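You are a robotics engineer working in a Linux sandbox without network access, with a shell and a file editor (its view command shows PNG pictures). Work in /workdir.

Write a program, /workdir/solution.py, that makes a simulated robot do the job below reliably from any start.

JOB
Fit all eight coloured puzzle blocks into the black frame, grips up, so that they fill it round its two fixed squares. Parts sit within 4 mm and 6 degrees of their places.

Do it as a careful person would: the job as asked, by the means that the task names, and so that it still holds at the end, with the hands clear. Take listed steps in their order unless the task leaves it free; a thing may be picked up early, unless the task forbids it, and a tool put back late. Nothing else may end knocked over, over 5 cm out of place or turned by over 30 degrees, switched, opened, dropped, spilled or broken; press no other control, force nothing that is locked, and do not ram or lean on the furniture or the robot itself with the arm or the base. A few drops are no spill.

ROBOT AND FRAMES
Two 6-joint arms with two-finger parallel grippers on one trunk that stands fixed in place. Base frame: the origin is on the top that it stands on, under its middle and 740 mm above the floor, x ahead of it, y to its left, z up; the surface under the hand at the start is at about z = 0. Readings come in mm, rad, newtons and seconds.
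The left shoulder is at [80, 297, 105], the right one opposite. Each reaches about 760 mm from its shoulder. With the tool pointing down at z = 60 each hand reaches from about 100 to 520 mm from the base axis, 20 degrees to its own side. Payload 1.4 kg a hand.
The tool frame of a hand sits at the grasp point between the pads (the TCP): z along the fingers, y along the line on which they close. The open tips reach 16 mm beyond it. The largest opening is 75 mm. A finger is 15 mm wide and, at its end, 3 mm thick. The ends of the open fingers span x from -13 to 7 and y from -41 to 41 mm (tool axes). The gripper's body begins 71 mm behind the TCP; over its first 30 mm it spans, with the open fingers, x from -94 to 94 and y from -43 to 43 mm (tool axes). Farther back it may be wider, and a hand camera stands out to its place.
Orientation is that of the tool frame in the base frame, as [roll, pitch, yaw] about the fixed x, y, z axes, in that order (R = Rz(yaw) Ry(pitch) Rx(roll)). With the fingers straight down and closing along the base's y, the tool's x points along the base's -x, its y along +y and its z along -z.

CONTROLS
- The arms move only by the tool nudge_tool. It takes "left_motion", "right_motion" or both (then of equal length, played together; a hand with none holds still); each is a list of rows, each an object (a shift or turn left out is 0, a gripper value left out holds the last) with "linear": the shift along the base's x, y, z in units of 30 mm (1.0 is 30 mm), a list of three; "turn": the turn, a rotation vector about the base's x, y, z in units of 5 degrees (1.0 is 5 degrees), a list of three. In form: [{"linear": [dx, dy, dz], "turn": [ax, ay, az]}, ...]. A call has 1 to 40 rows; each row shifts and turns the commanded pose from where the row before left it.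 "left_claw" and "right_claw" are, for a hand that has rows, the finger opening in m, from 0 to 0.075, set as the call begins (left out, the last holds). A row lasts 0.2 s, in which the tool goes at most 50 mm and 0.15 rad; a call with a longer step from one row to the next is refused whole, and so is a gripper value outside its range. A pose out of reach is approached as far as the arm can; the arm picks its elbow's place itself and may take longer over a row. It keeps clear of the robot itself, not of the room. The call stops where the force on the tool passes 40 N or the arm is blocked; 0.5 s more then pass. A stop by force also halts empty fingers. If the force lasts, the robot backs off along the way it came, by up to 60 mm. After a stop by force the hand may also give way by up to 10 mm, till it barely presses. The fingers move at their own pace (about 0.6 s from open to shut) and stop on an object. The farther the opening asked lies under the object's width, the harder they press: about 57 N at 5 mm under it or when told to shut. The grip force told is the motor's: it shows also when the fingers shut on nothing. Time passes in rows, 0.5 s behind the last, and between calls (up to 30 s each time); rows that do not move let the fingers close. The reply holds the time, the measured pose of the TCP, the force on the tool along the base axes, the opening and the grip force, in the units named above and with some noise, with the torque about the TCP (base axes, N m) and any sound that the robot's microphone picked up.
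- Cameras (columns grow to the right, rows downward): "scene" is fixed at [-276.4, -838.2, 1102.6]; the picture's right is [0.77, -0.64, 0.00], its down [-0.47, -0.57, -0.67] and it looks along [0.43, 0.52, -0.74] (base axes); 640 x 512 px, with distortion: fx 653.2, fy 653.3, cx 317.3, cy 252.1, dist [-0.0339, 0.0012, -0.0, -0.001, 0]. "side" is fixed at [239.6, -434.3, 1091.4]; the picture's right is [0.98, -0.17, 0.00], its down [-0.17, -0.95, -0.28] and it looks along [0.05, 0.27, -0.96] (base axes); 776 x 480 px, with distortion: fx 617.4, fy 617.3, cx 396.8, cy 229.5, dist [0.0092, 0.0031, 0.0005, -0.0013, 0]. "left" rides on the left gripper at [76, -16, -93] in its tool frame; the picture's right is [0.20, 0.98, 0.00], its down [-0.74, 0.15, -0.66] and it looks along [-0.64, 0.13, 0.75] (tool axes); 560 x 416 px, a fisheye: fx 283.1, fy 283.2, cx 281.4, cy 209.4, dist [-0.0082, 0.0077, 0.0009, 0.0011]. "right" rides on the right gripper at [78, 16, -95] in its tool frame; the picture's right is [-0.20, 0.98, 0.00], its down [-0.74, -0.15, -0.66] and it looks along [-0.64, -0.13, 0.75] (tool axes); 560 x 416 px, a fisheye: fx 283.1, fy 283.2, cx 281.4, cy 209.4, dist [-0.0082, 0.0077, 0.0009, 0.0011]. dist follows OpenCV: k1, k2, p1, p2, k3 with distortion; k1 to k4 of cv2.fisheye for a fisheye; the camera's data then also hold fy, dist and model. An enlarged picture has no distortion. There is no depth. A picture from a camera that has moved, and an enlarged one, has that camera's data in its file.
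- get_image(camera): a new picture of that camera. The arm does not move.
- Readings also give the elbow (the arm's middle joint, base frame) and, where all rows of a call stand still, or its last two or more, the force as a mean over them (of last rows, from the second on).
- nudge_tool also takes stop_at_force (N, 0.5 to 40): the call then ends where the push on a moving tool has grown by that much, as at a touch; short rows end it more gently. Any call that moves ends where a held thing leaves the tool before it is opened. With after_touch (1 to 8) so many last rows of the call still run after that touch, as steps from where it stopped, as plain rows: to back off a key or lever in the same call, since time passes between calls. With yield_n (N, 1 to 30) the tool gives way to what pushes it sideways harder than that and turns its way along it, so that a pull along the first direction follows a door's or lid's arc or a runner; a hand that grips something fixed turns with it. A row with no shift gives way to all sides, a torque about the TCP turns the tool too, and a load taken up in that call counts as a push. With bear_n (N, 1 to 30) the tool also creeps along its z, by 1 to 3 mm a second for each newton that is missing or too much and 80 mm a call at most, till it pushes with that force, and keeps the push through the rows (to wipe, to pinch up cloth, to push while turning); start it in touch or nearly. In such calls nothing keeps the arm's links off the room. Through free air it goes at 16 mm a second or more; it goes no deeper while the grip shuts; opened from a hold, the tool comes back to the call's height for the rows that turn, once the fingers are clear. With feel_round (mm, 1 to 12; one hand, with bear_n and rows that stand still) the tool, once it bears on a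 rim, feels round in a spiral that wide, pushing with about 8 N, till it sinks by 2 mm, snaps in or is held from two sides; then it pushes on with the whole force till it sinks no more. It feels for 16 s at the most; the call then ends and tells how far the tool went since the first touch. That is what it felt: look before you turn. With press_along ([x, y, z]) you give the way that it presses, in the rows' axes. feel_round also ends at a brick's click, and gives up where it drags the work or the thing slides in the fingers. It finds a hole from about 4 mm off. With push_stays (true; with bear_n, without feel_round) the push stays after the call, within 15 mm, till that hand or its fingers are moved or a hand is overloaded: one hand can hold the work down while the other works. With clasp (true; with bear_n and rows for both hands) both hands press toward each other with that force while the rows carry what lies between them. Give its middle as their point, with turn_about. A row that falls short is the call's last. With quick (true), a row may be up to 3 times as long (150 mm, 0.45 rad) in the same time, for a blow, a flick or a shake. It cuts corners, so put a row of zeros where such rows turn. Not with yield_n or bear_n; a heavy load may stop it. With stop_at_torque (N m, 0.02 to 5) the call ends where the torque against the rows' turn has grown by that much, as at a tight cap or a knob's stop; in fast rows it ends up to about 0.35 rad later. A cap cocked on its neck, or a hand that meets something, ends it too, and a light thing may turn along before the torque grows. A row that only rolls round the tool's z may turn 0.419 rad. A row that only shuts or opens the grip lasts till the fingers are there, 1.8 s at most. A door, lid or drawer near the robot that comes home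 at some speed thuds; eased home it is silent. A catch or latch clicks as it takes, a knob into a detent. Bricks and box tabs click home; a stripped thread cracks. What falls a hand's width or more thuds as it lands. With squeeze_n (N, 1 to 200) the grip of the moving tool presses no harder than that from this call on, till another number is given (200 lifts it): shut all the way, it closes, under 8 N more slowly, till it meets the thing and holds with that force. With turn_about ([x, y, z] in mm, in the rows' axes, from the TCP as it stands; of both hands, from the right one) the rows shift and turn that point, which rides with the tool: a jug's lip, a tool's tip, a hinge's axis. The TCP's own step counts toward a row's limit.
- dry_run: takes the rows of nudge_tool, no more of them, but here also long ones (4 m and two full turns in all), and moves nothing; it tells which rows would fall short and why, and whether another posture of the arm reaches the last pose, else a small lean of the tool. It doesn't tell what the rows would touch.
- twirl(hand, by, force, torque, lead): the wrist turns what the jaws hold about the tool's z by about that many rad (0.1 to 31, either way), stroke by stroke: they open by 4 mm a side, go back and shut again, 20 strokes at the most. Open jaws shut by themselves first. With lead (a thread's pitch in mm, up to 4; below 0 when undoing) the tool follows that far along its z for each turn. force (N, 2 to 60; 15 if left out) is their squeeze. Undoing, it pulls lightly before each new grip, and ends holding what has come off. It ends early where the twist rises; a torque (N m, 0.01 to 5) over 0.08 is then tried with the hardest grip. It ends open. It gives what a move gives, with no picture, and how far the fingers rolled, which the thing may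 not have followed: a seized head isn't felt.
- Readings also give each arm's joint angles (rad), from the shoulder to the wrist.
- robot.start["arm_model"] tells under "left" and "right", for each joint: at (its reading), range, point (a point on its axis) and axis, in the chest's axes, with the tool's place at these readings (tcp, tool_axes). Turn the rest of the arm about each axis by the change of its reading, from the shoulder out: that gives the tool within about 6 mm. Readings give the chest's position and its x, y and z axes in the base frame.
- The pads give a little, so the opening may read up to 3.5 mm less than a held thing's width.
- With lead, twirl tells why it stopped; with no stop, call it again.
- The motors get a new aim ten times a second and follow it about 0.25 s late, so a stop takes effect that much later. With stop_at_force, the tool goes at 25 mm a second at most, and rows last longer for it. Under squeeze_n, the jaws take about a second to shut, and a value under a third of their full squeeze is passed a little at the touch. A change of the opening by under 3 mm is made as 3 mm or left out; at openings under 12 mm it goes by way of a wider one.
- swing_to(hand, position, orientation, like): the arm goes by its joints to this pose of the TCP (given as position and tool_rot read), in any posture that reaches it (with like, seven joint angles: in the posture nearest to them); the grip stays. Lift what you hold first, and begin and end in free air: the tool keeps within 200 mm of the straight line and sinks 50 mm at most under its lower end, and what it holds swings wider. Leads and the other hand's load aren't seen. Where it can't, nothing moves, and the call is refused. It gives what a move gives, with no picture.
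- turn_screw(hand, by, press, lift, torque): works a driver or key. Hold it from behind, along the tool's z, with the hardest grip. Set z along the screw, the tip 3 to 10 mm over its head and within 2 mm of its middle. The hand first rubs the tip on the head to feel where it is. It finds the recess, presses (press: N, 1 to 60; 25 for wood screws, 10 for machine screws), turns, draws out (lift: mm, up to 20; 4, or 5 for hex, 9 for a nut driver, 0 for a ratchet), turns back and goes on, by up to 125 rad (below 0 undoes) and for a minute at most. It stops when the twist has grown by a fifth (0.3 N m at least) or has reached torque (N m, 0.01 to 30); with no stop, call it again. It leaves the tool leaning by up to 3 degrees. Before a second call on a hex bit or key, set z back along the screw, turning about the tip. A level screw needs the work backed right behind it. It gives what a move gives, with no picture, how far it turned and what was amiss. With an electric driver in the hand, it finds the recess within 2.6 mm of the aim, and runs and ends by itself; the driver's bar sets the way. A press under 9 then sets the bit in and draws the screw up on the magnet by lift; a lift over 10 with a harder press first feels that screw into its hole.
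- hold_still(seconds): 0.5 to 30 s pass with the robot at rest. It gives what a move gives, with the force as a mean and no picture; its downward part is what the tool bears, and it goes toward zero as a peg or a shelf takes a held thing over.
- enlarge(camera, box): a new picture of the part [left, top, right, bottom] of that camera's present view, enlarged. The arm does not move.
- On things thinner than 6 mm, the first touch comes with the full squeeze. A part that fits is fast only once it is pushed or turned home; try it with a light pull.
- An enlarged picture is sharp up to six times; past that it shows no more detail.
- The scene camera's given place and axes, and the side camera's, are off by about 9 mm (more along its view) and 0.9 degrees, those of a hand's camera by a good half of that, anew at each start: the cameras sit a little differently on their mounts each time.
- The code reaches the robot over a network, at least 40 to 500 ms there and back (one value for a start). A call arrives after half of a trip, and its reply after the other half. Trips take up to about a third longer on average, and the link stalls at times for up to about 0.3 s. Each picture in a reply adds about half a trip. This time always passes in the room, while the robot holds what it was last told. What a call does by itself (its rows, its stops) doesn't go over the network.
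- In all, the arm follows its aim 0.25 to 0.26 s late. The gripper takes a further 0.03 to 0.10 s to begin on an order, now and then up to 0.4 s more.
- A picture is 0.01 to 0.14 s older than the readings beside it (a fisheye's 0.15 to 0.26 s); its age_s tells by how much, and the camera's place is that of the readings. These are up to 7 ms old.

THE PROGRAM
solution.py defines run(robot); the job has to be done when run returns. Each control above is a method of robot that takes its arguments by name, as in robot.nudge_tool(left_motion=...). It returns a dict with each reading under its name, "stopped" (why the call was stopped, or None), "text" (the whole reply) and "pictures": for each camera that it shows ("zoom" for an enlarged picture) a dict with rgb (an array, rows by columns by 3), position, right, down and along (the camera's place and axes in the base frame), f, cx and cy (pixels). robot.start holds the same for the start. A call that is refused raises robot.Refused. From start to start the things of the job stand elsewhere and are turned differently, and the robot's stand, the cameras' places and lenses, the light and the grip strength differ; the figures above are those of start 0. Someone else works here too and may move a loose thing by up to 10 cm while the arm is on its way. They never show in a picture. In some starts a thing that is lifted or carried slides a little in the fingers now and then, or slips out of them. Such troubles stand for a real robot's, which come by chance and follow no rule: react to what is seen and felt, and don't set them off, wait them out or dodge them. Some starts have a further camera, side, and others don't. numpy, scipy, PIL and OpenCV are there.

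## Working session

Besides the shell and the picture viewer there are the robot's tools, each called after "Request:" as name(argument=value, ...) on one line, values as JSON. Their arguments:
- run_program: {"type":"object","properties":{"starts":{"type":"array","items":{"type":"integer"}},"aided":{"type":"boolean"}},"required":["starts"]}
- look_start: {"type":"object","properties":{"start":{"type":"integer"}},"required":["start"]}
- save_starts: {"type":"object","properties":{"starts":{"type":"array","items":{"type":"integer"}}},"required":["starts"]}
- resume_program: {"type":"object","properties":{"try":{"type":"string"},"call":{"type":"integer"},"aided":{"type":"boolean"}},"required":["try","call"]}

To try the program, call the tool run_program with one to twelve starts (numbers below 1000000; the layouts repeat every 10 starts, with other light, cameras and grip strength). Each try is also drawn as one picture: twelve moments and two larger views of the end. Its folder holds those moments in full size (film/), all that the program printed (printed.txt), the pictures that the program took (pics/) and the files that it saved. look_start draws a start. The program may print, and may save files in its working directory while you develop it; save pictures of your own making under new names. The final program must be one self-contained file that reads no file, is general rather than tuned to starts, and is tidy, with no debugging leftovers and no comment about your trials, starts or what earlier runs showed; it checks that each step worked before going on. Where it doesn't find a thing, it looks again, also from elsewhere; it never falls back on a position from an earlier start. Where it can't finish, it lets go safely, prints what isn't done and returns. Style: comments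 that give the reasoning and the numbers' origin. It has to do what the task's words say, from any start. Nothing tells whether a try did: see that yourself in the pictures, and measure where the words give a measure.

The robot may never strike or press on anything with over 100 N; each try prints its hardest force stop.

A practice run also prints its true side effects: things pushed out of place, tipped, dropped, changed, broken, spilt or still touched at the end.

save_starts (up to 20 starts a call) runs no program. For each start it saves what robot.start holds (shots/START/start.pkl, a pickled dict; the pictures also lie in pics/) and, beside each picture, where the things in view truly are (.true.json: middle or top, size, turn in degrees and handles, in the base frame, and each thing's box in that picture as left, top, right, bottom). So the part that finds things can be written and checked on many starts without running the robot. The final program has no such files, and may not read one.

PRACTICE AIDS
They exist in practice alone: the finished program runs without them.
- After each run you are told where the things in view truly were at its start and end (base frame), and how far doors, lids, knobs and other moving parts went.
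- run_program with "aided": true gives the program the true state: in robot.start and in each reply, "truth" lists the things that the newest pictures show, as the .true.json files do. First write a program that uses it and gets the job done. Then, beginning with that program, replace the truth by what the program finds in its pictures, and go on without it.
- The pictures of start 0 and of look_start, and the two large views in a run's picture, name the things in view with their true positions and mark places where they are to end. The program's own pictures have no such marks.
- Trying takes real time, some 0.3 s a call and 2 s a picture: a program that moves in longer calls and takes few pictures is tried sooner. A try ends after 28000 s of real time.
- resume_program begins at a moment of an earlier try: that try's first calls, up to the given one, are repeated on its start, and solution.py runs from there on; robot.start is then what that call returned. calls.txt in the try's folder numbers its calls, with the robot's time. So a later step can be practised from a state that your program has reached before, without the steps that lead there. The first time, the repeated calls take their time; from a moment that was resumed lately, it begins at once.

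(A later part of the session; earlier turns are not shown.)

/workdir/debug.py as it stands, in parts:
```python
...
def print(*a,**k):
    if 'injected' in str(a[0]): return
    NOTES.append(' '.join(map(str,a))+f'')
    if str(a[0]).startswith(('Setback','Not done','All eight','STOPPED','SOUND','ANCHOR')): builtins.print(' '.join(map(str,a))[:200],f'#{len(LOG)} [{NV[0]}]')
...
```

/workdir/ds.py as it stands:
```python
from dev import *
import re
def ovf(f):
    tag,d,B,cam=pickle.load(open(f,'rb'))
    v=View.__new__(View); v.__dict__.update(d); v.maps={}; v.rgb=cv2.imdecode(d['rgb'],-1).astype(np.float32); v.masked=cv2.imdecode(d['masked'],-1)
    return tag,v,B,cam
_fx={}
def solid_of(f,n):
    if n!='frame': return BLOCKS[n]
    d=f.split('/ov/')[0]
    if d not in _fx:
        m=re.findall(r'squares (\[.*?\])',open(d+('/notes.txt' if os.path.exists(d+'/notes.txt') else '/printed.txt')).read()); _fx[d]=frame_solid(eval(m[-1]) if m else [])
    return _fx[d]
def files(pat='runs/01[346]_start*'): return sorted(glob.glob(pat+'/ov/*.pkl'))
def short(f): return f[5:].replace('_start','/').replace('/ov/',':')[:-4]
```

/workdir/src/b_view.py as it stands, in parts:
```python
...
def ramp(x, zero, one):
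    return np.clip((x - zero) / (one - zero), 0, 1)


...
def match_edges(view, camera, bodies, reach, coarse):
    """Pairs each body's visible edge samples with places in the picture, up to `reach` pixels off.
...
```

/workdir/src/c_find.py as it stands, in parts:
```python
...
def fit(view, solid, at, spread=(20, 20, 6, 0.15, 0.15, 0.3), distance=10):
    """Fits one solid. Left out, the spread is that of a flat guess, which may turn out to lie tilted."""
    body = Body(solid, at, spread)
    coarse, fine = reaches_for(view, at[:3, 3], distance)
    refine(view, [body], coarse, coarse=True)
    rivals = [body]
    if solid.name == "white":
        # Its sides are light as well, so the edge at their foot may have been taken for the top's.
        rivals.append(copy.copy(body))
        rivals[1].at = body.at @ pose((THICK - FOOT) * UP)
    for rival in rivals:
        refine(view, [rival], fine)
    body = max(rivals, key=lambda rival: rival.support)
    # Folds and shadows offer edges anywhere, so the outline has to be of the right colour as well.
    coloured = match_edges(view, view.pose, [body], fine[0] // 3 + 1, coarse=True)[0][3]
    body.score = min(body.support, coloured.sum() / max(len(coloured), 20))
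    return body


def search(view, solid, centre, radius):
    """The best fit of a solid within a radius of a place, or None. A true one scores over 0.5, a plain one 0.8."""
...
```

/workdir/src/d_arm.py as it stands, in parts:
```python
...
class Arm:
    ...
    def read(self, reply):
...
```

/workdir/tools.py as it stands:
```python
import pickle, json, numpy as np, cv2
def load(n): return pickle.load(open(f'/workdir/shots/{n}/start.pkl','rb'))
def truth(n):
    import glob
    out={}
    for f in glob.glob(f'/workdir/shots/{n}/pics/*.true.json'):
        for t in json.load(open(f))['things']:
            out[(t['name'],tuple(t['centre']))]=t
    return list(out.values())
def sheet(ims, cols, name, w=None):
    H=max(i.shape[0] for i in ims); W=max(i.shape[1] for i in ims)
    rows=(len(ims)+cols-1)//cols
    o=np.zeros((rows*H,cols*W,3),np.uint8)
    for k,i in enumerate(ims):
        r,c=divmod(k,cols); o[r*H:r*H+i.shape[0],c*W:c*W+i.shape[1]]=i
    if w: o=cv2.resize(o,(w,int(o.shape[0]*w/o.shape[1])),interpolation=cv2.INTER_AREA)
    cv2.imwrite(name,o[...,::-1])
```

```bash
cd /workdir && python3 - <<'E'
import re
p='src/c_find.py'; s=open(p).read()
old=s[s.index("    # Folds and shadows offer edges anywhere"):s.index("    return body\n\n\ndef search")]
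new='''    # Folds and shadows offer edges anywhere, so the outline has to be of the right colour as well. The white block
    # on the light table has hardly any outline; it passes where nine in ten of many edge samples fit.
    coloured = match_edges(view, view.pose, [body], fine[0] // 3 + 1, coarse=True)[0][3]
    sure = ramp(body.support, 0.8, 0.95) * (body.seen > 60)
    body.score = min(body.support, max(coloured.sum() / max(len(coloured), 20), sure))
'''
open(p,'w').write(s.replace(old,new))
E
sed -n 1,175p runs/028_start105/notes.txt | grep -v "      inch" | cut -c1-260; cat runs/023_start105/printed.txt | head
```

```text
      go [ 0.07  1.2  -7.63  1.96  0.45 -1.99] [ 0.59  1.18  1.52 -0.23  0.11  0.11] #1
      go [ 6.   -0.1  -3.92  0.44  9.5   5.28] [ 0.89 -0.55  0.86 -0.48  0.2   0.04] #5
   [1] inspect 0.98 fra 1.00/232
   [2] close fra 0.98/403
squares [(2, 2), (6, 5)] [0.11 0.42 1.   1.  ] #8
      go [ 1.05 -4.78 -0.93  0.71  0.6  -2.06] [-0.19  0.02  0.9  -0.03  0.28  0.18] #9
   [3] inspect 0.96 ora 0.96/92
   [4] close ora 0.95/130
      dry 138.63 83.16 [ 1.24 -0.66  2.59  1.05  1.65  1.29] right hand would fall short: row 1 (row 1: the arm would meet the robot's body; short by 32.0 mm and 0.436 rad; no clear posture reaches the last pose from here) #12
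      dry 138.60 83.56 [ 1.39 -0.68  2.6   1.07  1.78  1.44] right hand would fall short: row 1 (row 1: the arm would meet the robot's body; short by 32.0 mm and 0.436 rad; no clear posture reaches the last pose from here) #13
      dry 138.59 83.95 [ 1.56 -0.67  2.59  1.1   1.9   1.61] right hand would fall short: row 1 (row 1: the arm would meet the robot's body; short by 31.0 mm and 0.419 rad; no clear posture reaches the last pose from here) #14
      dry 138.61 84.31 [ 1.72 -0.63  2.58  1.14  2.02  1.79] right hand would fall short: row 1 (row 1: the arm would meet the robot's body; short by 31.0 mm and 0.419 rad; no clear posture reaches the last pose from here) #15
      dry 138.63 83.16 [ 1.24 -0.66  2.59  1.05  1.65  1.29] right hand would fall short: row 1 (row 1: the arm would meet the robot's body; short by 32.0 mm and 0.436 rad; no clear posture reaches the last pose from here) #16
      dry 138.75 82.35 [ 1.94 -0.58  2.6   1.05  1.73 -1.15] right hand would fall short: row 1 (row 1: the arm would meet the robot's body; short by 39.0 mm and 0.593 rad; no clear posture reaches the last pose from here) #17
      dry 138.61 83.43 [ 1.34 -0.68  2.6   1.06  1.73  1.39] right hand would fall short: row 1 (row 1: the arm would meet the robot's body; short by 32.0 mm and 0.436 rad; no clear posture reaches the last pose from here) #18
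      dry 138.82 82.07 [ 1.85 -0.62  2.6   1.05  1.66 -1.24] right hand would fall short: row 1 (row 1: the arm would meet the robot's body; short by 39.0 mm and 0.576 rad; no clear posture reaches the last pose from here) #19
      dry 138.60 83.69 [ 1.45 -0.68  2.6   1.08  1.82  1.49] right hand would fall short: row 1 (row 1: the arm would meet the robot's body; short by 31.0 mm and 0.419 rad; no clear posture reaches the last pose from here) #20
      dry 138.88 81.80 [ 1.75 -0.66  2.6   1.06  1.58 -1.34] right hand would fall short: row 1 (row 1: the arm would meet the robot's body; short by 39.0 mm and 0.593 rad; no clear posture reaches the last pose from here) #21
      dry 138.59 83.95 [ 1.56 -0.67  2.59  1.1   1.9   1.61] right hand would fall short: row 1 (row 1: the arm would meet the robot's body; short by 31.0 mm and 0.419 rad; no clear posture reaches the last pose from here) #22
      dry 138.96 81.53 [ 1.65 -0.67  2.6   1.07  1.5  -1.44] right hand would fall short: row 1 (row 1: the arm would meet the robot's body; short by 38.0 mm and 0.576 rad; no clear posture reaches the last pose from here) #23
      dry 138.60 84.19 [ 1.67 -0.64  2.59  1.12  1.98  1.72] right hand would fall short: row 1 (row 1: the arm would meet the robot's body; short by 31.0 mm and 0.419 rad; no clear posture reaches the last pose from here) #24
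      dry 139.05 81.26 [ 1.54 -0.68  2.59  1.09  1.41 -1.55] right hand would fall short: row 1 (row 1: the arm would meet the robot's body; short by 38.0 mm and 0.576 rad; no clear posture reaches the last pose from here) #25
      dry 138.62 84.43 [ 1.77 -0.6   2.58  1.16  2.06  1.85] right hand would fall short: row 1 (row 1: the arm would meet the robot's body; short by 31.0 mm and 0.419 rad; no clear posture reaches the last pose from here) #26
      dry 139.14 81.00 [ 1.43 -0.67  2.59  1.11  1.33 -1.66] right hand would fall short: row 1 (row 1: the arm would meet the robot's body; short by 38.0 mm and 0.576 rad; no clear posture reaches the last pose from here) #27
      dry 138.64 84.66 [ 1.86 -0.55  2.57  1.19  2.12  1.97] right hand would fall short: row 1 (row 1: the arm would meet the robot's body; short by 31.0 mm and 0.436 rad; no clear posture reaches the last pose from here) #28
      dry 139.25 80.75 [ 1.33 -0.64  2.58  1.13  1.25 -1.78] right hand would fall short: row 1 (row 1: the arm would meet the robot's body; short by 38.0 mm and 0.593 rad; no clear posture reaches the last pose from here) #29
      dry 139.35 80.51 [ 1.23 -0.6   2.57  1.16  1.18 -1.89] right hand would fall short: row 1 (row 1: the arm would meet the robot's body; short by 38.0 mm and 0.593 rad; no clear posture reaches the last pose from here) #30
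      dry 138.70 82.62 [ 1.06 -0.59  2.58  1.04  1.49  1.11] right hand would fall short: row 1 (row 1: the arm would meet the robot's body; short by 33.0 mm and 0.436 rad; no clear posture reaches the last pose from here) #31
      dry 138.66 82.89 [ 2.09 -0.46  2.59  1.04  1.86 -0.99] right hand would fall short: row 1 (row 1: the arm would meet the robot's body; short by 40.0 mm and 0.593 rad; no clear posture reaches the last pose from here) #32
      dry 138.81 82.07 [ 0.91 -0.47  2.56  1.04  1.36  0.95] right hand would fall short: row 1 (row 1: the arm would meet the robot's body; short by 34.0 mm and 0.454 rad; no clear posture reaches the last pose from here) #33
      dry 138.61 83.43 [ 2.2  -0.32  2.57  1.05  1.96 -0.84] right hand would fall short: row 1 (row 1: the arm would meet the robot's body; short by 41.0 mm and 0.611 rad; no clear posture reaches the last pose from here) #34
      dry 138.96 81.53 [ 0.8  -0.34  2.53  1.05  1.26  0.81] right hand would fall short: row 1 (row 1: the arm would meet the robot's body; short by 35.0 mm and 0.471 rad; no clear posture reaches the last pose from here) #35
      dry 141.66 82.83 [1.54 0.02 2.25 1.17 1.67 0.07] every row is in reach #36
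      dry 138.59 83.95 [ 2.28 -0.16  2.54  1.07  2.04 -0.71] right hand would fall short: row 1 (row 1: the arm would meet the robot's body; short by 41.0 mm and 0.646 rad; no clear posture reaches the last pose from here) #37
      dry 139.14 81.01 [ 0.72 -0.19  2.5   1.07  1.18  0.69] right hand would fall short: row 1 (row 1: the arm would meet the robot's body; short by 36.0 mm and 0.489 rad; no clear posture reaches the last pose from here) #38
      dry 142.95 82.85 [1.53 0.16 2.17 1.24 1.67 0.07] right hand would fall short: row 1 (row 1: the arm would meet the robot's body; short by 5.0 mm and 0.017 rad; no clear posture reaches the last pose from here; it does with the tool turned by [0.035, 0.24
      dry 138.62 84.43 [ 2.34  0.    2.5   1.09  2.1  -0.58] right hand would fall short: row 1 (row 1: the arm would meet the robot's body; short by 68.0 mm and 1.047 rad; no clear posture reaches the last pose from here) #40
      dry 138.84 83.16 [ 1.22 -0.71  2.61  1.07  1.64  1.48] right hand would fall short: row 1 (row 1: the arm would meet the robot's body; short by 37.0 mm and 0.559 rad; no clear posture reaches the last pose from here) #41
      dry 138.55 82.35 [ 1.91 -0.54  2.58  1.03  1.73 -0.98] right hand would fall short: row 1 (row 1: the arm would meet the robot's body; short by 39.0 mm and 0.524 rad; no clear posture reaches the last pose from here) #42
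      dry 138.95 83.43 [ 1.34 -0.71  2.61  1.09  1.73  1.59] right hand would fall short: row 1 (row 1: the arm would meet the robot's body; short by 37.0 mm and 0.559 rad; no clear posture reaches the last pose from here) #43
      dry 138.47 82.07 [ 1.83 -0.6   2.59  1.02  1.66 -1.06] right hand would fall short: row 1 (row 1: the arm would meet the robot's body; short by 39.0 mm and 0.524 rad; no clear posture reaches the last pose from here) #44
      dry 139.07 83.68 [ 1.45 -0.69  2.6   1.11  1.82  1.71] right hand would fall short: row 1 (row 1: the arm would meet the robot's body; short by 37.0 mm and 0.576 rad; no clear posture reaches the last pose from here) #45
      dry 138.41 81.80 [ 1.74 -0.65  2.6   1.03  1.59 -1.14] right hand would fall short: row 1 (row 1: the arm would meet the robot's body; short by 39.0 mm and 0.506 rad; no clear posture reaches the last pose from here) #46
      dry 139.20 83.93 [ 1.56 -0.66  2.59  1.14  1.9   1.83] right hand would fall short: row 1 (row 1: the arm would meet the robot's body; short by 36.0 mm and 0.559 rad; no clear posture reaches the last pose from here) #47
      dry 138.35 81.53 [ 1.65 -0.68  2.6   1.03  1.51 -1.24] right hand would fall short: row 1 (row 1: the arm would meet the robot's body; short by 39.0 mm and 0.506 rad; no clear posture reaches the last pose from here) #48
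      dry 138.31 81.26 [ 1.55 -0.71  2.61  1.04  1.42 -1.34] right hand would fall short: row 1 (row 1: the arm would meet the robot's body; short by 38.0 mm and 0.524 rad; no clear posture reaches the last pose from here) #49
      dry 138.28 81.00 [ 1.43 -0.72  2.61  1.06  1.33 -1.45] right hand would fall short: row 1 (row 1: the arm would meet the robot's body; short by 38.0 mm and 0.524 rad; no clear posture reaches the last pose from here) #50
      dry 138.26 80.75 [ 1.32 -0.71  2.61  1.08  1.24 -1.56] right hand would fall short: row 1 (row 1: the arm would meet the robot's body; short by 38.0 mm and 0.524 rad; no clear posture reaches the last pose from here) #51
      dry 138.25 80.50 [ 1.21 -0.69  2.61  1.11  1.16 -1.68] right hand would fall short: row 1 (row 1: the arm would meet the robot's body; short by 38.0 mm and 0.524 rad; no clear posture reaches the last pose from here) #52
      dry 138.63 82.62 [ 1.01 -0.66  2.62  1.05  1.48  1.27] right hand would fall short: row 1 (row 1: the arm would meet the robot's body; short by 38.0 mm and 0.576 rad; no clear posture reaches the last pose from here) #53
      dry 138.73 82.89 [ 2.03 -0.41  2.55  1.04  1.84 -0.83] right hand would fall short: row 1 (row 1: the arm would meet the robot's body; short by 40.0 mm and 0.524 rad; no clear posture reaches the last pose from here) #54
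      dry 138.47 82.07 [ 0.84 -0.57  2.62  1.04  1.33  1.09] right hand would fall short: row 1 (row 1: the arm would meet the robot's body; short by 38.0 mm and 0.576 rad; no clear posture reaches the last pose from here) #55
      dry 138.95 83.42 [ 2.12 -0.26  2.52  1.06  1.93 -0.7 ] right hand would fall short: row 1 (row 1: the arm would meet the robot's body; short by 40.0 mm and 0.524 rad; no clear posture reaches the last pose from here) #56
      dry 138.35 81.53 [ 0.7  -0.43  2.6   1.04  1.21  0.92] right hand would fall short: row 1 (row 1: the arm would meet the robot's body; short by 39.0 mm and 0.593 rad; no clear posture reaches the last pose from here) #57
      dry 141.64 82.58 [1.44 0.   2.25 1.16 1.62 0.16] every row is in reach #58
      dry 139.20 83.93 [ 2.18 -0.1   2.47  1.09  2.   -0.59] right hand would fall short: row 1 (row 1: the arm would meet the robot's body; short by 53.0 mm and 0.698 rad; no clear posture reaches the last pose from here) #59
      dry 138.28 81.00 [ 0.61 -0.28  2.58  1.05  1.12  0.78] right hand would fall short: row 1 (row 1: the arm would meet the robot's body; short by 40.0 mm and 0.593 rad; no clear posture reaches the last pose from here) #60
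      dry 142.92 82.50 [1.43 0.14 2.17 1.23 1.6  0.15] every row is in reach #61
      dry 138.43 83.15 [ 1.26 -0.62  2.57  1.03  1.65  1.1 ] right hand would fall short: row 1 (row 1: the arm would meet the robot's body; short by 26.0 mm and 0.297 rad; no clear posture reaches the last pose from here) #62
      dry 138.96 82.36 [ 1.96 -0.62  2.62  1.07  1.74 -1.34] right hand would fall short: row 1 (row 1: the arm would meet the robot's body; short by 39.0 mm and 0.663 rad; no clear posture reaches the last pose from here) #63
      dry 138.27 83.41 [ 1.36 -0.65  2.58  1.03  1.73  1.19] right hand would fall short: row 1 (row 1: the arm would meet the robot's body; short by 26.0 mm and 0.297 rad; no clear posture reaches the last pose from here) #64
      dry 139.15 82.10 [ 1.86 -0.65  2.61  1.08  1.66 -1.44] right hand would fall short: row 1 (row 1: the arm would meet the robot's body; short by 38.0 mm and 0.646 rad; no clear posture reaches the last pose from here) #65
      dry 138.12 83.66 [ 1.45 -0.67  2.59  1.04  1.81  1.29] right hand would fall short: row 1 (row 1: the arm would meet the robot's body; short by 26.0 mm and 0.297 rad; no clear posture reaches the last pose from here) #66
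      dry 139.36 81.84 [ 1.76 -0.66  2.61  1.09  1.58 -1.54] right hand would fall short: row 1 (row 1: the arm would meet the robot's body; short by 38.0 mm and 0.646 rad; no clear posture reaches the last pose from here) #67
      dry 137.99 83.91 [ 1.56 -0.68  2.6   1.06  1.9   1.39] right hand would fall short: row 1 (row 1: the arm would meet the robot's body; short by 26.0 mm and 0.297 rad; no clear posture reaches the last pose from here) #68
      dry 139.56 81.58 [ 1.65 -0.66  2.59  1.11  1.5  -1.65] right hand would fall short: row 1 (row 1: the arm would meet the robot's body; short by 38.0 mm and 0.628 rad; no clear posture reaches the last pose from here) #69
      dry 137.87 84.14 [ 1.67 -0.68  2.6   1.08  1.99  1.5 ] right hand would fall short: row 1 (row 1: the arm would meet the robot's body; short by 27.0 mm and 0.332 rad; no clear posture reaches the last pose from here) #70
      dry 137.76 84.37 [ 1.77 -0.65  2.6   1.11  2.07  1.62] right hand would fall short: row 1 (row 1: the arm would meet the robot's body; short by 27.0 mm and 0.332 rad; no clear posture reaches the last pose from here) #71
      dry 138.77 82.63 [ 1.11 -0.52  2.54  1.03  1.51  0.95] right hand would fall short: row 1 (row 1: the arm would meet the robot's body; short by 25.0 mm and 0.297 rad; no clear posture reaches the last pose from here) #72
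      dry 138.59 82.89 [ 2.13 -0.53  2.63  1.06  1.87 -1.15] right hand would fall short: row 1 (row 1: the arm would meet the robot's body; short by 40.0 mm and 0.681 rad; no clear posture reaches the last pose from here) #73
      dry 139.15 82.10 [ 0.99 -0.4   2.51  1.04  1.4   0.82] right hand would fall short: row 1 (row 1: the arm would meet the robot's body; short by 26.0 mm and 0.297 rad; no clear posture reaches the last pose from here) #74
      dry 138.27 83.41 [ 2.27 -0.4   2.62  1.06  1.99 -0.98] right hand would fall short: row 1 (row 1: the arm would meet the robot's body; short by 42.0 mm and 0.698 rad; no clear posture reaches the last pose from here) #75
      dry 139.56 81.58 [ 0.9  -0.26  2.47  1.07  1.31  0.7 ] right hand would fall short: row 1 (row 1: the arm would meet the robot's body; short by 27.0 mm and 0.314 rad; no clear posture reaches the last pose from here) #76
      dry 137.99 83.90 [ 2.37 -0.24  2.61  1.06  2.07 -0.83] right hand would fall short: row 1 (row 1: the arm would meet the robot's body; short by 43.0 mm and 0.733 rad; no clear posture reaches the last pose from here) #77
      dry 139.04 83.14 [ 1.23 -0.76  2.63  1.1   1.65  1.69] right hand would fall short: row 1 (row 1: the arm would meet the robot's body; short by 39.0 mm and 0.681 rad; no clear posture reaches the last pose from here) #78
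      dry 138.35 82.37 [ 1.87 -0.51  2.56  1.01  1.73 -0.81] right hand would fall short: row 1 (row 1: the arm would meet the robot's body; short by 37.0 mm and 0.419 rad; no clear posture reaches the last pose from here) #79
      dry 138.14 82.11 [ 1.8  -0.58  2.58  1.    1.67 -0.88] right hand would fall short: row 1 (row 1: the arm would meet the robot's body; short by 37.0 mm and 0.419 rad; no clear posture reaches the last pose from here) #80
      dry 137.94 81.84 [ 1.73 -0.64  2.59  1.    1.6  -0.95] right hand would fall short: row 1 (row 1: the arm would meet the robot's body; short by 36.0 mm and 0.419 rad; no clear posture reaches the last pose from here) #81
      dry 137.76 81.58 [ 1.65 -0.69  2.61  1.    1.53 -1.03] right hand would fall short: row 1 (row 1: the arm would meet the robot's body; short by 36.0 mm and 0.401 rad; no clear posture reaches the last pose from here) #82
      dry 137.59 81.33 [ 1.55 -0.74  2.62  1.    1.44 -1.13] right hand would fall short: row 1 (row 1: the arm would meet the robot's body; short by 35.0 mm and 0.419 rad; no clear posture reaches the last pose from here) #83
      dry 138.57 82.63 [ 0.99 -0.75  2.66  1.07  1.47  1.46] right hand would fall short: row 1 (row 1: the arm would meet the robot's body; short by 40.0 mm and 0.681 rad; no clear posture reaches the last pose from here) #84
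      dry 138.14 82.11 [ 0.78 -0.67  2.67  1.05  1.3   1.24] right hand would fall short: row 1 (row 1: the arm would meet the robot's body; short by 41.0 mm and 0.681 rad; no clear posture reaches the last pose from here) #85
      dry 138.23 83.12 [ 1.3  -0.58  2.55  1.01  1.66  0.93] right hand would fall short: row 1 (row 1: the arm would meet the robot's body; short by 18.0 mm and 0.175 rad; no clear posture reaches the last pose from here) #86
      dry 139.15 82.39 [ 1.97 -0.67  2.64  1.1   1.74 -1.54] right hand would fall short: row 1 (row 1: the arm would meet the robot's body; short by 39.0 mm and 0.733 rad; no clear posture reaches the last pose from here) #87
      dry 137.95 83.35 [ 1.38 -0.63  2.57  1.01  1.73  1.  ] right hand would fall short: row 1 (row 1: the arm would meet the robot's body; short by 19.0 mm and 0.192 rad; no clear posture reaches the last pose from here) #88
      dry 139.47 82.15 [ 1.86 -0.68  2.63  1.11  1.66 -1.65] right hand would fall short: row 1 (row 1: the arm would meet the robot's body; short by 38.0 mm and 0.716 rad; no clear posture reaches the last pose from here) #89
      dry 137.68 83.59 [ 1.47 -0.67  2.59  1.01  1.81  1.08] right hand would fall short: row 1 (row 1: the arm would meet the robot's body; short by 20.0 mm and 0.192 rad; no clear posture reaches the last pose from here) #90
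      dry 137.42 83.81 [ 1.56 -0.69  2.6   1.02  1.89  1.17] right hand would fall short: row 1 (row 1: the arm would meet the robot's body; short by 20.0 mm and 0.209 rad; no clear posture reaches the last pose from here) #91
      dry 137.17 84.03 [ 1.66 -0.71  2.62  1.04  1.98  1.27] right hand would fall short: row 1 (row 1: the arm would meet the robot's body; short by 21.0 mm and 0.209 rad; no clear posture reaches the last pose from here) #92
      dry 138.83 82.64 [ 1.17 -0.46  2.51  1.02  1.54  0.8 ] right hand would fall short: row 1 (row 1: the arm would meet the robot's body; short by 16.0 mm and 0.157 rad; no clear posture reaches the last pose from here) #93
      dry 138.53 82.88 [ 2.17 -0.61  2.66  1.08  1.88 -1.33] right hand would fall short: row 1 (row 1: the arm would meet the robot's body; short by 41.0 mm and 0.768 rad; no clear posture reaches the last pose from here) #94
      dry 139.47 82.16 [ 1.07 -0.33  2.46  1.05  1.44  0.69] right hand would fall short: row 1 (row 1: the arm would meet the robot's body; short by 15.0 mm and 0.157 rad; no clear posture reaches the last pose from here) #95
      dry 137.95 83.35 [ 2.33 -0.49  2.68  1.07  2.01 -1.14] right hand would fall short: row 1 (row 1: the arm would meet the robot's body; short by 43.0 mm and 0.803 rad; no clear posture reaches the last pose from here) #96
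      dry 138.07 83.07 [ 1.34 -0.55  2.54  1.    1.66  0.78] right hand would fall short: row 1 (row 1: the arm would meet the robot's body; short by 9.0 mm and 0.07 rad; no clear posture reaches the last pose from here) #97
      dry 137.68 83.28 [ 1.41 -0.6   2.56  0.99  1.73  0.84] right hand would fall short: row 1 (row 1: the arm would meet the robot's body; short by 11.0 mm and 0.087 rad; no clear posture reaches the last pose from here) #98
      dry 137.31 83.48 [ 1.48 -0.66  2.59  0.99  1.79  0.9 ] right hand would fall short: row 1 (row 1: the arm would meet the robot's body; short by 12.0 mm and 0.105 rad; no clear posture reaches the last pose from here) #99
      dry 138.89 82.65 [ 1.23 -0.42  2.48  1.02  1.56  0.67] right hand would fall short: row 1 (row 1: the arm would meet the robot's body; short by 5.0 mm and 0.035 rad; no clear posture reaches the last pose from here; it does with the tool turned by [0.122
      dry 138.48 82.86 [ 2.19 -0.69  2.7   1.11  1.89 -1.51] right hand would fall short: row 1 (row 1: the arm would meet the robot's body; short by 41.0 mm and 0.838 rad; no clear posture reaches the last pose from here) #101
rough [   0.87    4.09   31.34   95.66 -118.13   27.43] 32.00 [1.43 0.14 2.17 1.23 1.6  0.15] #101
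BLOCK orange [  81.42 -158.31    9.52    0.13   -0.12   -0.06] False 32.00 [1.43 0.14 2.17 1.23 1.6  0.15] #101
      go [-4.8   0.97 -5.09  2.44  0.71  3.97] [ 0.72  0.55  1.02  0.08  0.08 -0.48] #102
   [5] close ora 0.00/116
Setback with the orange block: it is no longer where it was
      go [-0.06  0.35 -5.34 -0.24 -1.23  0.26] [ 1.12 -0.35  1.06  0.11  0.28 -0.03] #105
      go [-3.39 -1.07 -6.43  0.95  1.97  2.21] [ 1.44  1.24  1.68 -0.15  0.37 -0.32] #107
   [6] inspect 0.97 fra 1.00/195
   [7] close fra 0.99/364
      go [ 4.88 -6.45  2.61 -0.16  0.6  -1.61] [-0.79 -0.57  0.3  -0.03  0.23  0.37] #110
   [8] inspect 0.98 ora 0.98/170
   [9] close ora 0.95/200
      dry 173.31 117.46 [ 1.86 -0.18  2.35  1.    1.55  0.72] right hand would fall short: row 1 (row 1: the arm would meet the robot's body; short by 25.0 mm and 0.052 rad; no clear posture reaches the last pose from here; it does with the tool turned by [0.1
      dry 173.13 117.00 [ 2.15 -0.16  2.33  0.99  1.54 -0.56] every row is in reach #114
      dry 172.91 117.63 [ 1.9  -0.24  2.38  0.97  1.59  0.77] every row is in reach #115
rough [  -0.     -1.66   32.16 -124.59  124.59    4.35] 4.00 [ 1.9  -0.24  2.38  0.97  1.59  0.77] #115
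BLOCK orange [ -20.16 -146.27    5.4    -0.03    0.01   -0.44] False 4.00 [ 1.9  -0.24  2.38  0.97  1.59  0.77] #115
      go [ 5.46 -0.32 -0.61 -0.47 -0.71  3.86] [-0.61 -1.04  0.21  0.1   0.03  0.09] #116
   [10] close ora 0.86/168
take 35 [7.37 0.6  1.02 0.36 0.66 0.22] #117
      go [ -5.63  12.33  19.47 -38.72   2.33  -5.65] [ 2.55 -0.6  -7.28  0.16  0.38 -0.01] #119
   [11] close ora 0.85/172
take 7 [4.05 0.94 7.29 0.1  0.28 0.27] #121
at grip [  4.99  -2.14 -16.05  -0.1    0.34  -0.27] #123
Setback with the orange block: the fingers do not get to its grip
      go [  1.51  32.48   5.45 -26.02   8.79  11.79] [ 4.08 -2.87 -7.   -0.82 -0.16 -0.57] #125
      go [-1.16 -1.2  -6.31 -1.03  1.11  4.19] [ 1.88  0.35  1.6  -0.08  0.49 -0.3 ] #128
   [12] inspect 0.96 fra 1.00/195
   [13] close fra 0.99/374
      go [ 263.62  -17.35   33.9    56.94 -241.26 -143.66] [ -6.32 -84.83  -5.7   14.07  -3.36  23.6 ] #131
   [14] inspect 0.97 ora 0.97/99
   [15] close ora 0.95/195
      dry 171.01 116.10 [ 1.84 -0.18  2.35  1.01  1.56  0.71] right hand would fall short: row 1 (row 1: the arm would meet the robot's body; short by 133.0 mm and 0.489 rad; no clear posture reaches the last pose from here; it does with the tool turned by [0.
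      dry 170.87 115.63 [ 2.13 -0.17  2.33  1.    1.55 -0.57] right hand would fall short: row 1 (row 1: the arm would meet the robot's body; short by 111.0 mm and 0.873 rad; another posture of the arm reaches the last pose) #136
      dry 171.90 115.91 [ 2.19 -0.04  2.25  1.07  1.61 -0.51] right hand would fall short: row 1 (row 1: the arm would meet the robot's body; short by 115.0 mm and 0.908 rad; another posture of the arm reaches the last pose) #137
rough [ -0.33   0.    32.3  178.63  -0.    12.49] 8.00 [ 2.19 -0.04  2.25  1.07  1.61 -0.51] #137
BLOCK orange [ -15.14 -146.61    6.52   -0.03   -0.     -0.43] False 8.00 [ 2.19 -0.04  2.25  1.07  1.61 -0.51] #137
      go [ 454.46   80.39  291.36 -136.8  -218.35 -669.32] [ 59.33 -78.37 -76.97  13.51  -7.2   65.63] #138
   [16] close ora 0.95/195
take 35 [61.23 92.45 54.51 13.18  7.27 65.43] #140
TEXT 141 ['the right forearm leant on something, up to 8 N']
      go [ 375.59   77.28  238.19 -122.72 -168.72 -541.24] [ 46.86 -63.4  -64.45  10.43  -5.74  53.45] #141
TEXT 142 ['the right forearm leant on something, up to 7 N']
   [17] close ora 0.97/207
take 35 [32.24 82.41 50.95 10.43  5.67 53.54] #143
TEXT 144 ['the right forearm leant on something, up to 6 N']
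      go [ 374.07   81.54  234.04 -122.55 -156.41 -517.59] [ 47.1  -62.17 -64.04   9.85  -5.89  51.99] #144
TEXT 145 ['the right forearm leant on something, up to 6 N']
   [18] close ora 0.97/208
take 35 [30.72 81.96 51.57  9.93  5.9  52.24] #146
TEXT 147 ['the right forearm leant on something, up to 7 N']
      go [ 373.83   79.52  232.69 -115.38 -145.89 -493.71] [ 45.4  -62.82 -63.35   9.48  -6.24  50.61] #147
TEXT 148 ['the right forearm leant on something, up to 6 N']
   [19] close ora 0.96/199
take 35 [30.03 81.2  51.34  9.47  6.28 50.73] #149
TEXT 150 ['the right forearm leant on something, up to 6 N']
      go [ 374.59   79.07  231.49 -112.59 -135.23 -464.57] [ 44.79 -63.07 -62.88   9.02  -6.43  48.96] #150
TEXT 151 ['the right forearm leant on something, up to 6 N']
   [20] close ora 0.95/198
take 35 [28.28 80.96 51.69  9.08  6.48 49.09] #152
TEXT 153 ['the right forearm leant on something, up to 7 N']
      go [ 375.47   78.77  228.35 -105.75 -123.06 -437.53] [ 43.59 -63.49 -61.99   8.57  -6.81  47.44] #153
TEXT 154 ['the right forearm leant on something, up to 6 N']
   [21] close ora 0.96/194
take 35 [27.75 80.19 51.6   8.65  6.87 47.63] #155
Setback with the orange block: the hand does not get over its grip
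      go [ 0.  0. -0. -0. -0. -0.] [0. 0. 0. 0. 0. 0.] #157
STOPPED 159 stopped in row 4 (right hand): the arm was blocked (arm near the robot's body); the commanded pose is now the measured one
TEXT 159 ['stops so far: 1']
Setback with the orange block: stopped in row 4 (right hand): the arm was blocked (arm near the robot's body); the commanded pose is now the measured one
TEXT 160 ['stops so far: 1']
TEXT 161 ['stops so far: 1']
      go [-0.42 -0.1   0.09 -0.06 -0.03 -0.42] [-0.03  0.09 -0.02  0.    0.    0.  ] #161
TEXT 162 ['stops so far: 1']
TEXT 163 ['stops so far: 1']
Setback with the orange block: the hand does not get over its grip
All eight blocks are in the frame.
```

```bash
cd /workdir && for r in 025_start105 026_start5 027_start5; do echo == $r; sed -n 1,70p runs/$r/notes.txt 2>/dev/null| grep -v "      inch" | cut -c1-200 | head -42; done; ls runs | grep "start.*5$"; cat runs/028_start105/calls.txt | sed -n 100,106p | cut -c1-200
```

```text
== 025_start105
      go [ 0.07  1.2  -7.63  1.96  0.45 -1.99] [ 0.59  1.18  1.52 -0.23  0.11  0.11] #1
      go [ 6.48 -2.4  -4.83 -1.33  9.06  2.79] [ 1.57 -0.66  1.65 -0.45  0.49  0.21] #5
   [1] inspect 0.99 fra 1.00/233
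   [2] close fra 0.99/401
squares [(2, 2), (6, 5)] [0.12 0.45 1.   1.  ] #8
      go [-1.32 -2.48 -2.46  0.94  0.6  -2.68] [ 0.18  0.43  0.9  -0.03  0.23  0.08] #9
   [3] inspect 0.94 ora 0.94/116
   [4] close ora 0.97/130
BLOCK orange [  81.5  -158.33    9.53    0.13   -0.12   -0.06] True 0.00 [ 1.24 -0.66  2.59  1.05  1.65  1.29] #11
      go [ -3.93 -58.59  55.99 -14.94  11.77 145.62] [-1.16  3.08 -7.33  0.68  1.   -8.59] #12
   [5] close ora 0.92/189
take 35 [ 3.36  0.9  10.28  0.24  1.38  8.85] #14
      go [ 1.05  6.6  -0.37 -3.84 -0.61 -0.61] [-0.14 -0.71 -0.63 -0.12 -0.07  0.11] #15
   [6] close ora 0.91/208
take 35 [0.67 1.04 1.56 0.09 0.06 0.27] #16
      go [  2.51   9.15  42.58 -55.18  -0.74   3.38] [ -1.55  -0.27 -11.42   0.22  -0.01  -0.07] #18
   [7] close ora 0.93/191
take 7 [ 1.9   0.58 11.78  0.28  0.06  0.03] #20
      go [  2.47   4.08  35.14 -49.61   1.6    0.39] [-0.66 -1.14 -9.18  0.57  0.21  0.06] #21
   [8] close ora 0.93/187
take 7 [0.81 1.25 9.17 0.6  0.15 0.01] #23
      go [  4.65   5.87  34.11 -48.61   1.28   3.65] [-1.03 -1.25 -9.06  0.49  0.15  0.01] #24
   [9] close ora 0.90/187
take 7 [0.8  1.3  9.13 0.59 0.16 0.01] #26
      go [  1.85   2.74  34.9  -48.42   0.39  -0.02] [-0.79 -1.04 -8.92  0.6   0.15  0.05] #27
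   [10] close ora 0.93/187
take 7 [0.78 1.39 9.07 0.57 0.16 0.01] #29
Setback with the orange block: the hand does not get over its grip
      go [-1.41 -0.58 -8.52 -1.02  2.38  5.11] [ 1.34 -2.44  1.97  0.51  0.28 -0.42] #31
      go [-0.24 -1.09 -6.03 -1.41 -0.   -2.47] [ 1.9   0.18  1.49 -0.    0.49  0.13] #33
   [11] inspect 0.96 fra 1.00/195
   [12] close fra 0.99/365
      go [ 1.54  2.59 -1.47  0.73  8.62 16.45] [ 0.24  0.48  0.   -0.49 -0.11 -0.85] #36
   [13] inspect 0.97 ora 0.97/128
   [14] close ora 0.97/138
BLOCK orange [  81.72 -157.92    8.95    0.13   -0.13   -0.06] True 18.00 [ 1.72 -0.62  2.59  1.14  2.03  1.79] #38
      go [ 74.98 -39.39  50.97   8.34  52.14 229.78] [-3.    2.13 -5.83  1.03  2.66 -8.74] #39
   [15] close ora 0.91/180
take 35 [2.92 0.12 8.56 0.65 3.42 8.33] #41
      go [  9.95   0.96  30.25 -22.09  16.81  41.82] [-1.25  1.41 -7.03 -0.02  0.96 -1.65] #43
   [16] close ora 0.82/193
take 7 [1.28 0.3  7.16 0.02 1.25 1.65] #45
== 026_start5
== 027_start5
004_start5
005_start15
016_start5
017_start5
020_start25
021_start35
022_start55
023_start105
025_start105
026_start5
027_start5
028_start105
100 44.7 s dry_run
101 44.8 s dry_run
102 47.8 s nudge_tool
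103 47.9 s enlarge
104 50.0 s nudge_tool
105 52.6 s nudge_tool
106 53.5 s swing_to
```

View /workdir/runs/028_start105/film.png

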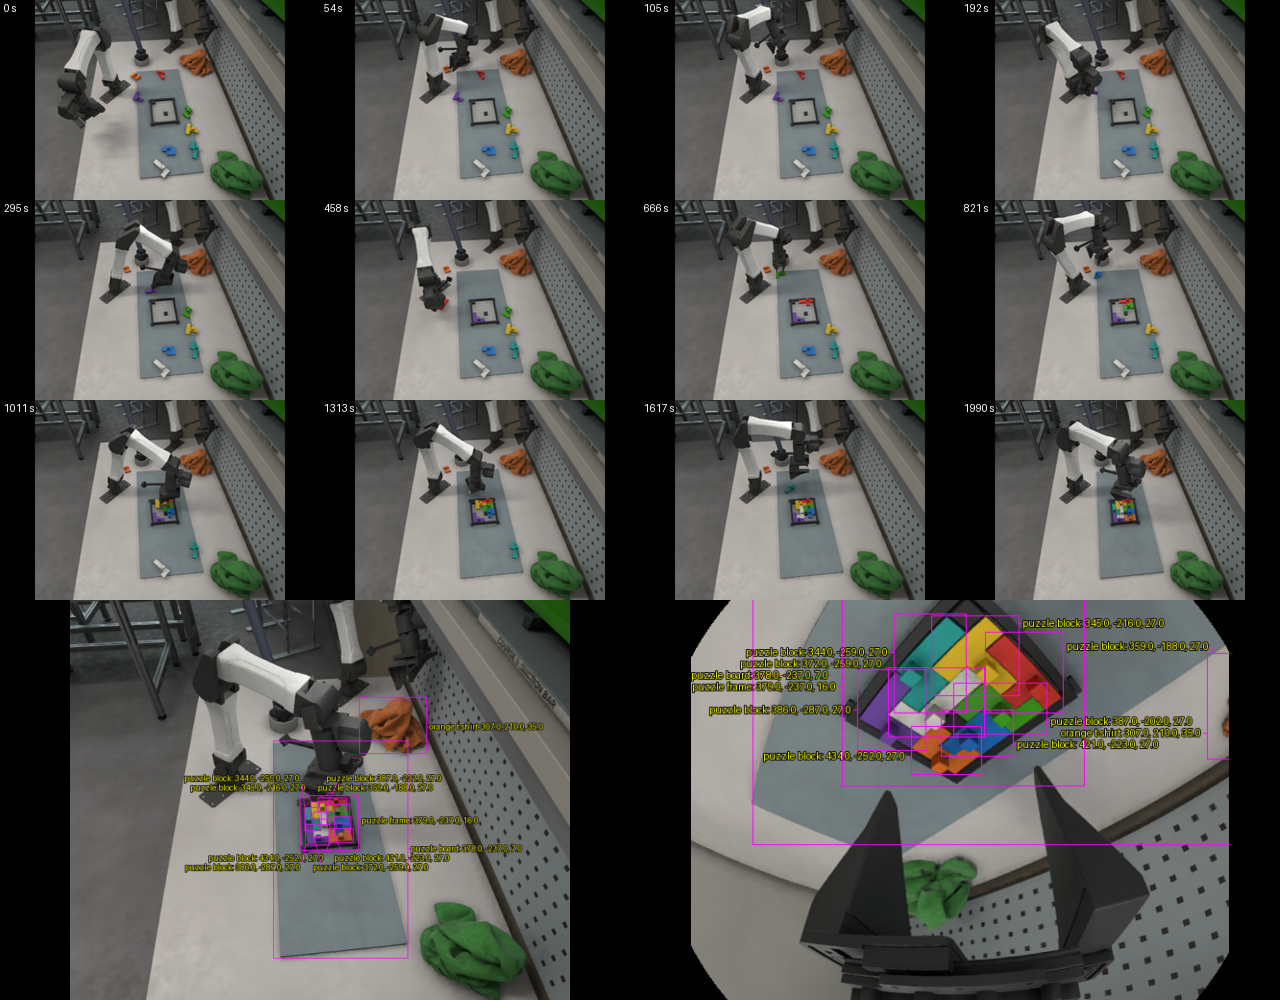

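```bash
cd /workdir && grep BLOCK runs/025_start105/notes.txt | cut -c1-90; echo; grep BLOCK runs/028_start105/notes.txt | cut -c1-90 | awk '!s[$2]++'; ls runs/028_start105; python3 - <<'E'
from ds import *
L=pickle.load(open('runs/028_start105/log.pkl','rb'))
for i in (8,9,10,101,102,103):
    n,kw,r=L[i]; print(i+1,n,r.get('t'),r.get('right_position'),r.get('right_tool_rot'),r.get('right_force'))
n,kw,r=L[101]; p=np.array(L[100][2].get('right_position') or L[8][2]['right_position'])
print(p+np.cumsum([np.array(x['linear'])*30 for x in kw['right_motion']],0))
ims=[cv2.resize(cv2.imread(f'runs/028_start105/ov/{k:03d}.jpg')[...,::-1],(640,476)) for k in (3,4,5,8)]
sheet(ims,2,'view/w2.png')
E
```

```text
BLOCK orange [  81.5  -158.33    9.53    0.13   -0.12   -0.06] True 0.00 [ 1.24 -0.66  2.5
BLOCK orange [  81.72 -157.92    8.95    0.13   -0.13   -0.06] True 18.00 [ 1.72 -0.62  2.
BLOCK orange [  78.27 -151.18    9.31    0.16   -0.14   -0.13] True 0.00 [ 1.31 -0.68  2.6
BLOCK purple [ 211.05 -268.87    8.44   -0.05    0.01   -1.17] True 0.00 [-0.01 -0.33  2.4
BLOCK red [184.31 -31.67  10.8   -0.03   0.    -0.4 ] True 0.00 [ 1.28  0.17  1.97  1.03  
BLOCK green [ 480.66 -163.49    5.93    0.01    0.04    1.43] True 0.00 [0.23 0.68 1.26 1.
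BLOCK blue [ 525.94 -392.19    3.      0.01    0.04    0.78] True 12.00 [-0.2   0.89  0.89
BLOCK yellow [ 559.51 -239.05    3.07   -0.03    0.02   -1.12] True 18.00 [ 0.12  0.9   0.
BLOCK white [ 563.   -476.29    1.07   -0.01    0.04   -0.  ] False 28.00 [-0.36  0.84  1.
BLOCK white [ 474.75 -418.86    4.86   -0.01    0.04   -0.23] True 0.00 [-0.17  0.7   1.23
BLOCK teal [ 629.01 -308.55    0.57   -0.04    0.02   -1.21] False 36.00 [-0.06  0.88  1. 
BLOCK teal [ 486.99 -377.27    3.03   -0.03    0.03   -1.27] True 0.00 [-0.08  0.64  1.33 

BLOCK orange [  81.42 -158.31    9.52    0.13   -0.12   -0.06] False 32.00 [1.43 0.14 2.17
BLOCK purple [ 211.16 -268.49    8.2    -0.04    0.02   -1.17] True 0.00 [-0.02 -0.32  2.4
BLOCK red [183.64 -31.77  11.06  -0.03   0.01  -0.4 ] True 0.00 [ 1.28  0.17  1.97  1.03  
BLOCK green [ 481.52 -162.79    3.59    0.02    0.04    1.43] True 0.00 [0.23 0.69 1.25 1.
BLOCK blue [ 525.86 -391.98    3.01    0.01    0.04    0.79] True 12.00 [-0.2   0.89  0.89
BLOCK yellow [ 559.71 -239.33    2.67   -0.03    0.02   -1.12] True 18.00 [ 0.12  0.91  0.
BLOCK white [ 562.92 -476.56    1.33   -0.01    0.04   -0.01] False 28.00 [-0.36  0.84  1.
BLOCK teal [ 629.02 -308.54    1.02   -0.04    0.02   -1.22] False 36.00 [-0.06  0.87  1.0
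calls.txt
film
film.png
log.pkl
notes.txt
ov
pics
printed.txt
solution.py
9 nudge_tool 26.1 [84.0, -140.5, 149.1] [3.141, -0.005, -1.724] [-0.1, -0.4, -0.7]
10 get_image None None None None
11 enlarge None None None None
102 nudge_tool 47.8 [77.8, -159.2, 75.3] [-3.049, -0.402, -1.871] [-1.3, -0.9, 0.1]
103 enlarge None None None None
104 nudge_tool 50.0 [77.6, -159.2, 75.4] [-3.051, -0.401, -1.869] [-0.7, 0.5, 0.2]
[[  84.403 -139.886  144.35 ]
 [  84.271 -140.722  139.081]
 [  83.463 -143.405  128.92 ]
 [  82.316 -147.311  114.237]
 [  81.072 -151.685   97.951]
 [  79.979 -155.66    83.295]
 [  79.238 -158.426   73.162]
 [  78.977 -159.417   69.551]
 [  78.977 -159.417   69.551]
 [  78.977 -159.417   69.551]
 [  78.57  -158.115   75.107]]
```

View /workdir/view/w2.png

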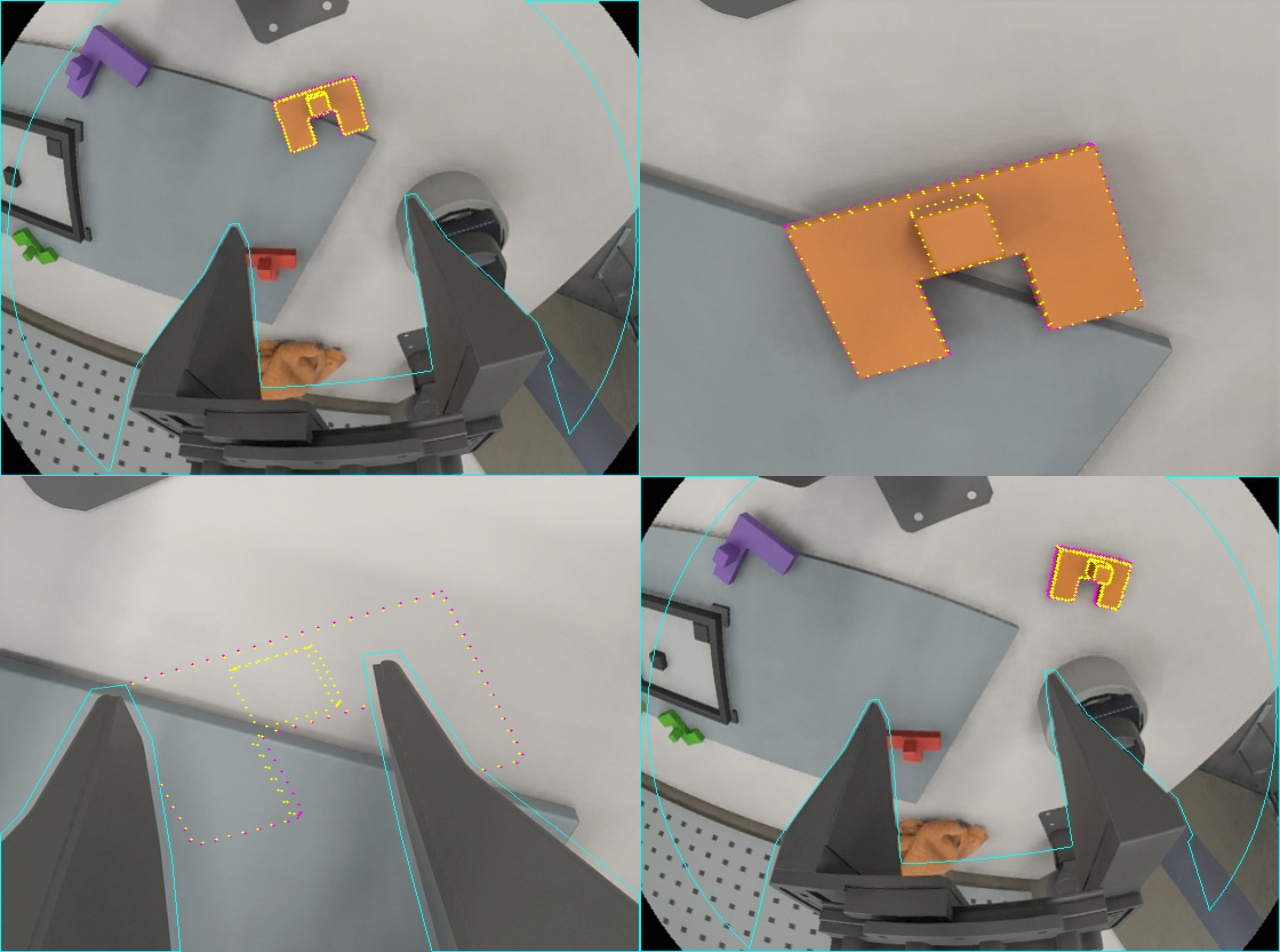

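```bash
cd /workdir && cat runs/028_start*/notes.txt | grep "   dry" | sed 's/.*\] //; s/#[0-9]*//; s/[-0-9.]\+/N/g' | sort | uniq -c | sort -rn | cut -c1-260 | head -20; grep -h "TEXT" runs/02[0-8]_start*/notes.txt | sed 's/TEXT [0-9]* //; s/[0-9.]\+/N/g' | sort | uniq -c | sort -rn | head; cat probe.py; python3 - <<'E'
from tools import *
for n in range(10):
    T=truth(n); fr=[t for t in T if 'frame' in t['name']][0]
    B=np.array(sorted({tuple(t['centre'][:2]) for t in T if 'block' in t['name']}))-[60,-300]
    print(n,fr['centre'],{k:v for k,v in fr.items() if 'turn' in k or 'yaw' in k},sorted((int(np.degrees(np.arctan2(y,x))),int(np.hypot(x,y))) for x,y in B))
E
```

```text
    735 rad about the base axes) 
    312 right hand would fall short: row N (row N: the arm would meet the robot's body; short by N mm and N rad; no clear posture reaches the last pose from here) 
    215 every row is in reach 
      8 right hand would fall short: row N (row N: the arm would meet the robot's body; short by N mm and N rad; another posture of the arm reaches the last pose) 
      8 right hand would fall short: row N (row N: joint N at its end (N is at the shoulder); short by N mm and N rad; another posture of the arm reaches the last pose) 
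    659 ['stops so far: N']
     26 ["left joints allow a turn about the tool's z of: [N, -N]"]
     23 ['the right forearm leant on something, up to N N', 'stops so far: N']
     12 ['the right forearm leant on something, up to N N']

def run(robot):
    arm=Arm(robot,'right'); m=arm.model; out=[]
    def rows(poses):
        P=[m.forward(arm.aim),*poses]
        return [{"linear":((b[:3,3]-a[:3,3])/30).tolist(),"turn":(np.degrees(turn_of(b@inverse(a)))/5).tolist()} for a,b in zip(P,P[1:])]
    for bearing in (95,80,60,35,-40):
        b=np.radians(bearing)
        arm.go(pointing(m.at(220,b,120),b,0)); arm.anchor()
        for head in (-90,-60,-30,0,30,60,90):
            for lean in (0,):
                for r in (140,170,200,230,260,300):
                    T=pose(m.at(r,b,8))@hold_pose(b+np.radians(head),np.radians(lean))
                    q=m.posture(T)
                    rep=robot.dry_run(right_motion=rows([pose(60*UP)@T,pose(30*UP)@T,pose(10*UP)@T,T]))
                    out.append((bearing,head,lean,r,T,q,{k:v for k,v in rep.items() if k!='pictures'}))
    pickle.dump(out,open('probe.pkl','wb'))
0 [378.0, -237.0, 16.0] {'yaw': -45.0} [(-16, 597), (-14, 267), (-13, 356), (-2, 528), (22, 442), (53, 390), (72, 379), (76, 142)]
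1 [414.0, -202.0, 16.0] {'yaw': -45.0} [(-15, 471), (-9, 333), (-9, 626), (8, 545), (24, 482), (25, 178), (55, 393), (61, 283)]
2 [414.0, -202.0, 16.0] {'yaw': -45.0} [(-17, 582), (-12, 316), (-9, 499), (0, 546), (30, 467), (58, 324), (60, 235), (70, 384)]
3 [300.0, -185.0, 16.0] {'yaw': -90.0} [(-39, 298), (-29, 395), (-24, 217), (36, 425), (47, 339), (52, 156), (57, 553), (62, 496)]
4 [414.0, -202.0, 16.0] {'yaw': -45.0} [(-19, 383), (-17, 556), (-4, 654), (20, 525), (35, 220), (43, 442), (57, 340), (70, 379)]
5 [378.0, -237.0, 16.0] {'yaw': -45.0} [(-20, 531), (-11, 487), (-2, 566), (7, 507), (18, 447), (19, 157), (64, 311), (85, 160)]
6 [414.0, -202.0, 16.0] {'yaw': -45.0} [(-15, 519), (-10, 455), (-1, 606), (13, 537), (40, 427), (53, 405), (73, 220), (73, 341)]
7 [414.0, -202.0, 16.0] {'yaw': -45.0} [(-9, 458), (0, 606), (4, 240), (5, 518), (41, 218), (43, 373), (61, 344), (70, 431)]
8 [378.0, -237.0, 16.0] {'yaw': -45.0} [(-18, 311), (-13, 502), (-4, 195), (21, 445), (41, 182), (44, 397), (73, 345), (74, 236)]
9 [414.0, -202.0, 16.0] {'yaw': -45.0} [(-7, 514), (0, 579), (4, 283), (4, 478), (44, 447), (58, 282), (58, 418), (74, 348)]
```

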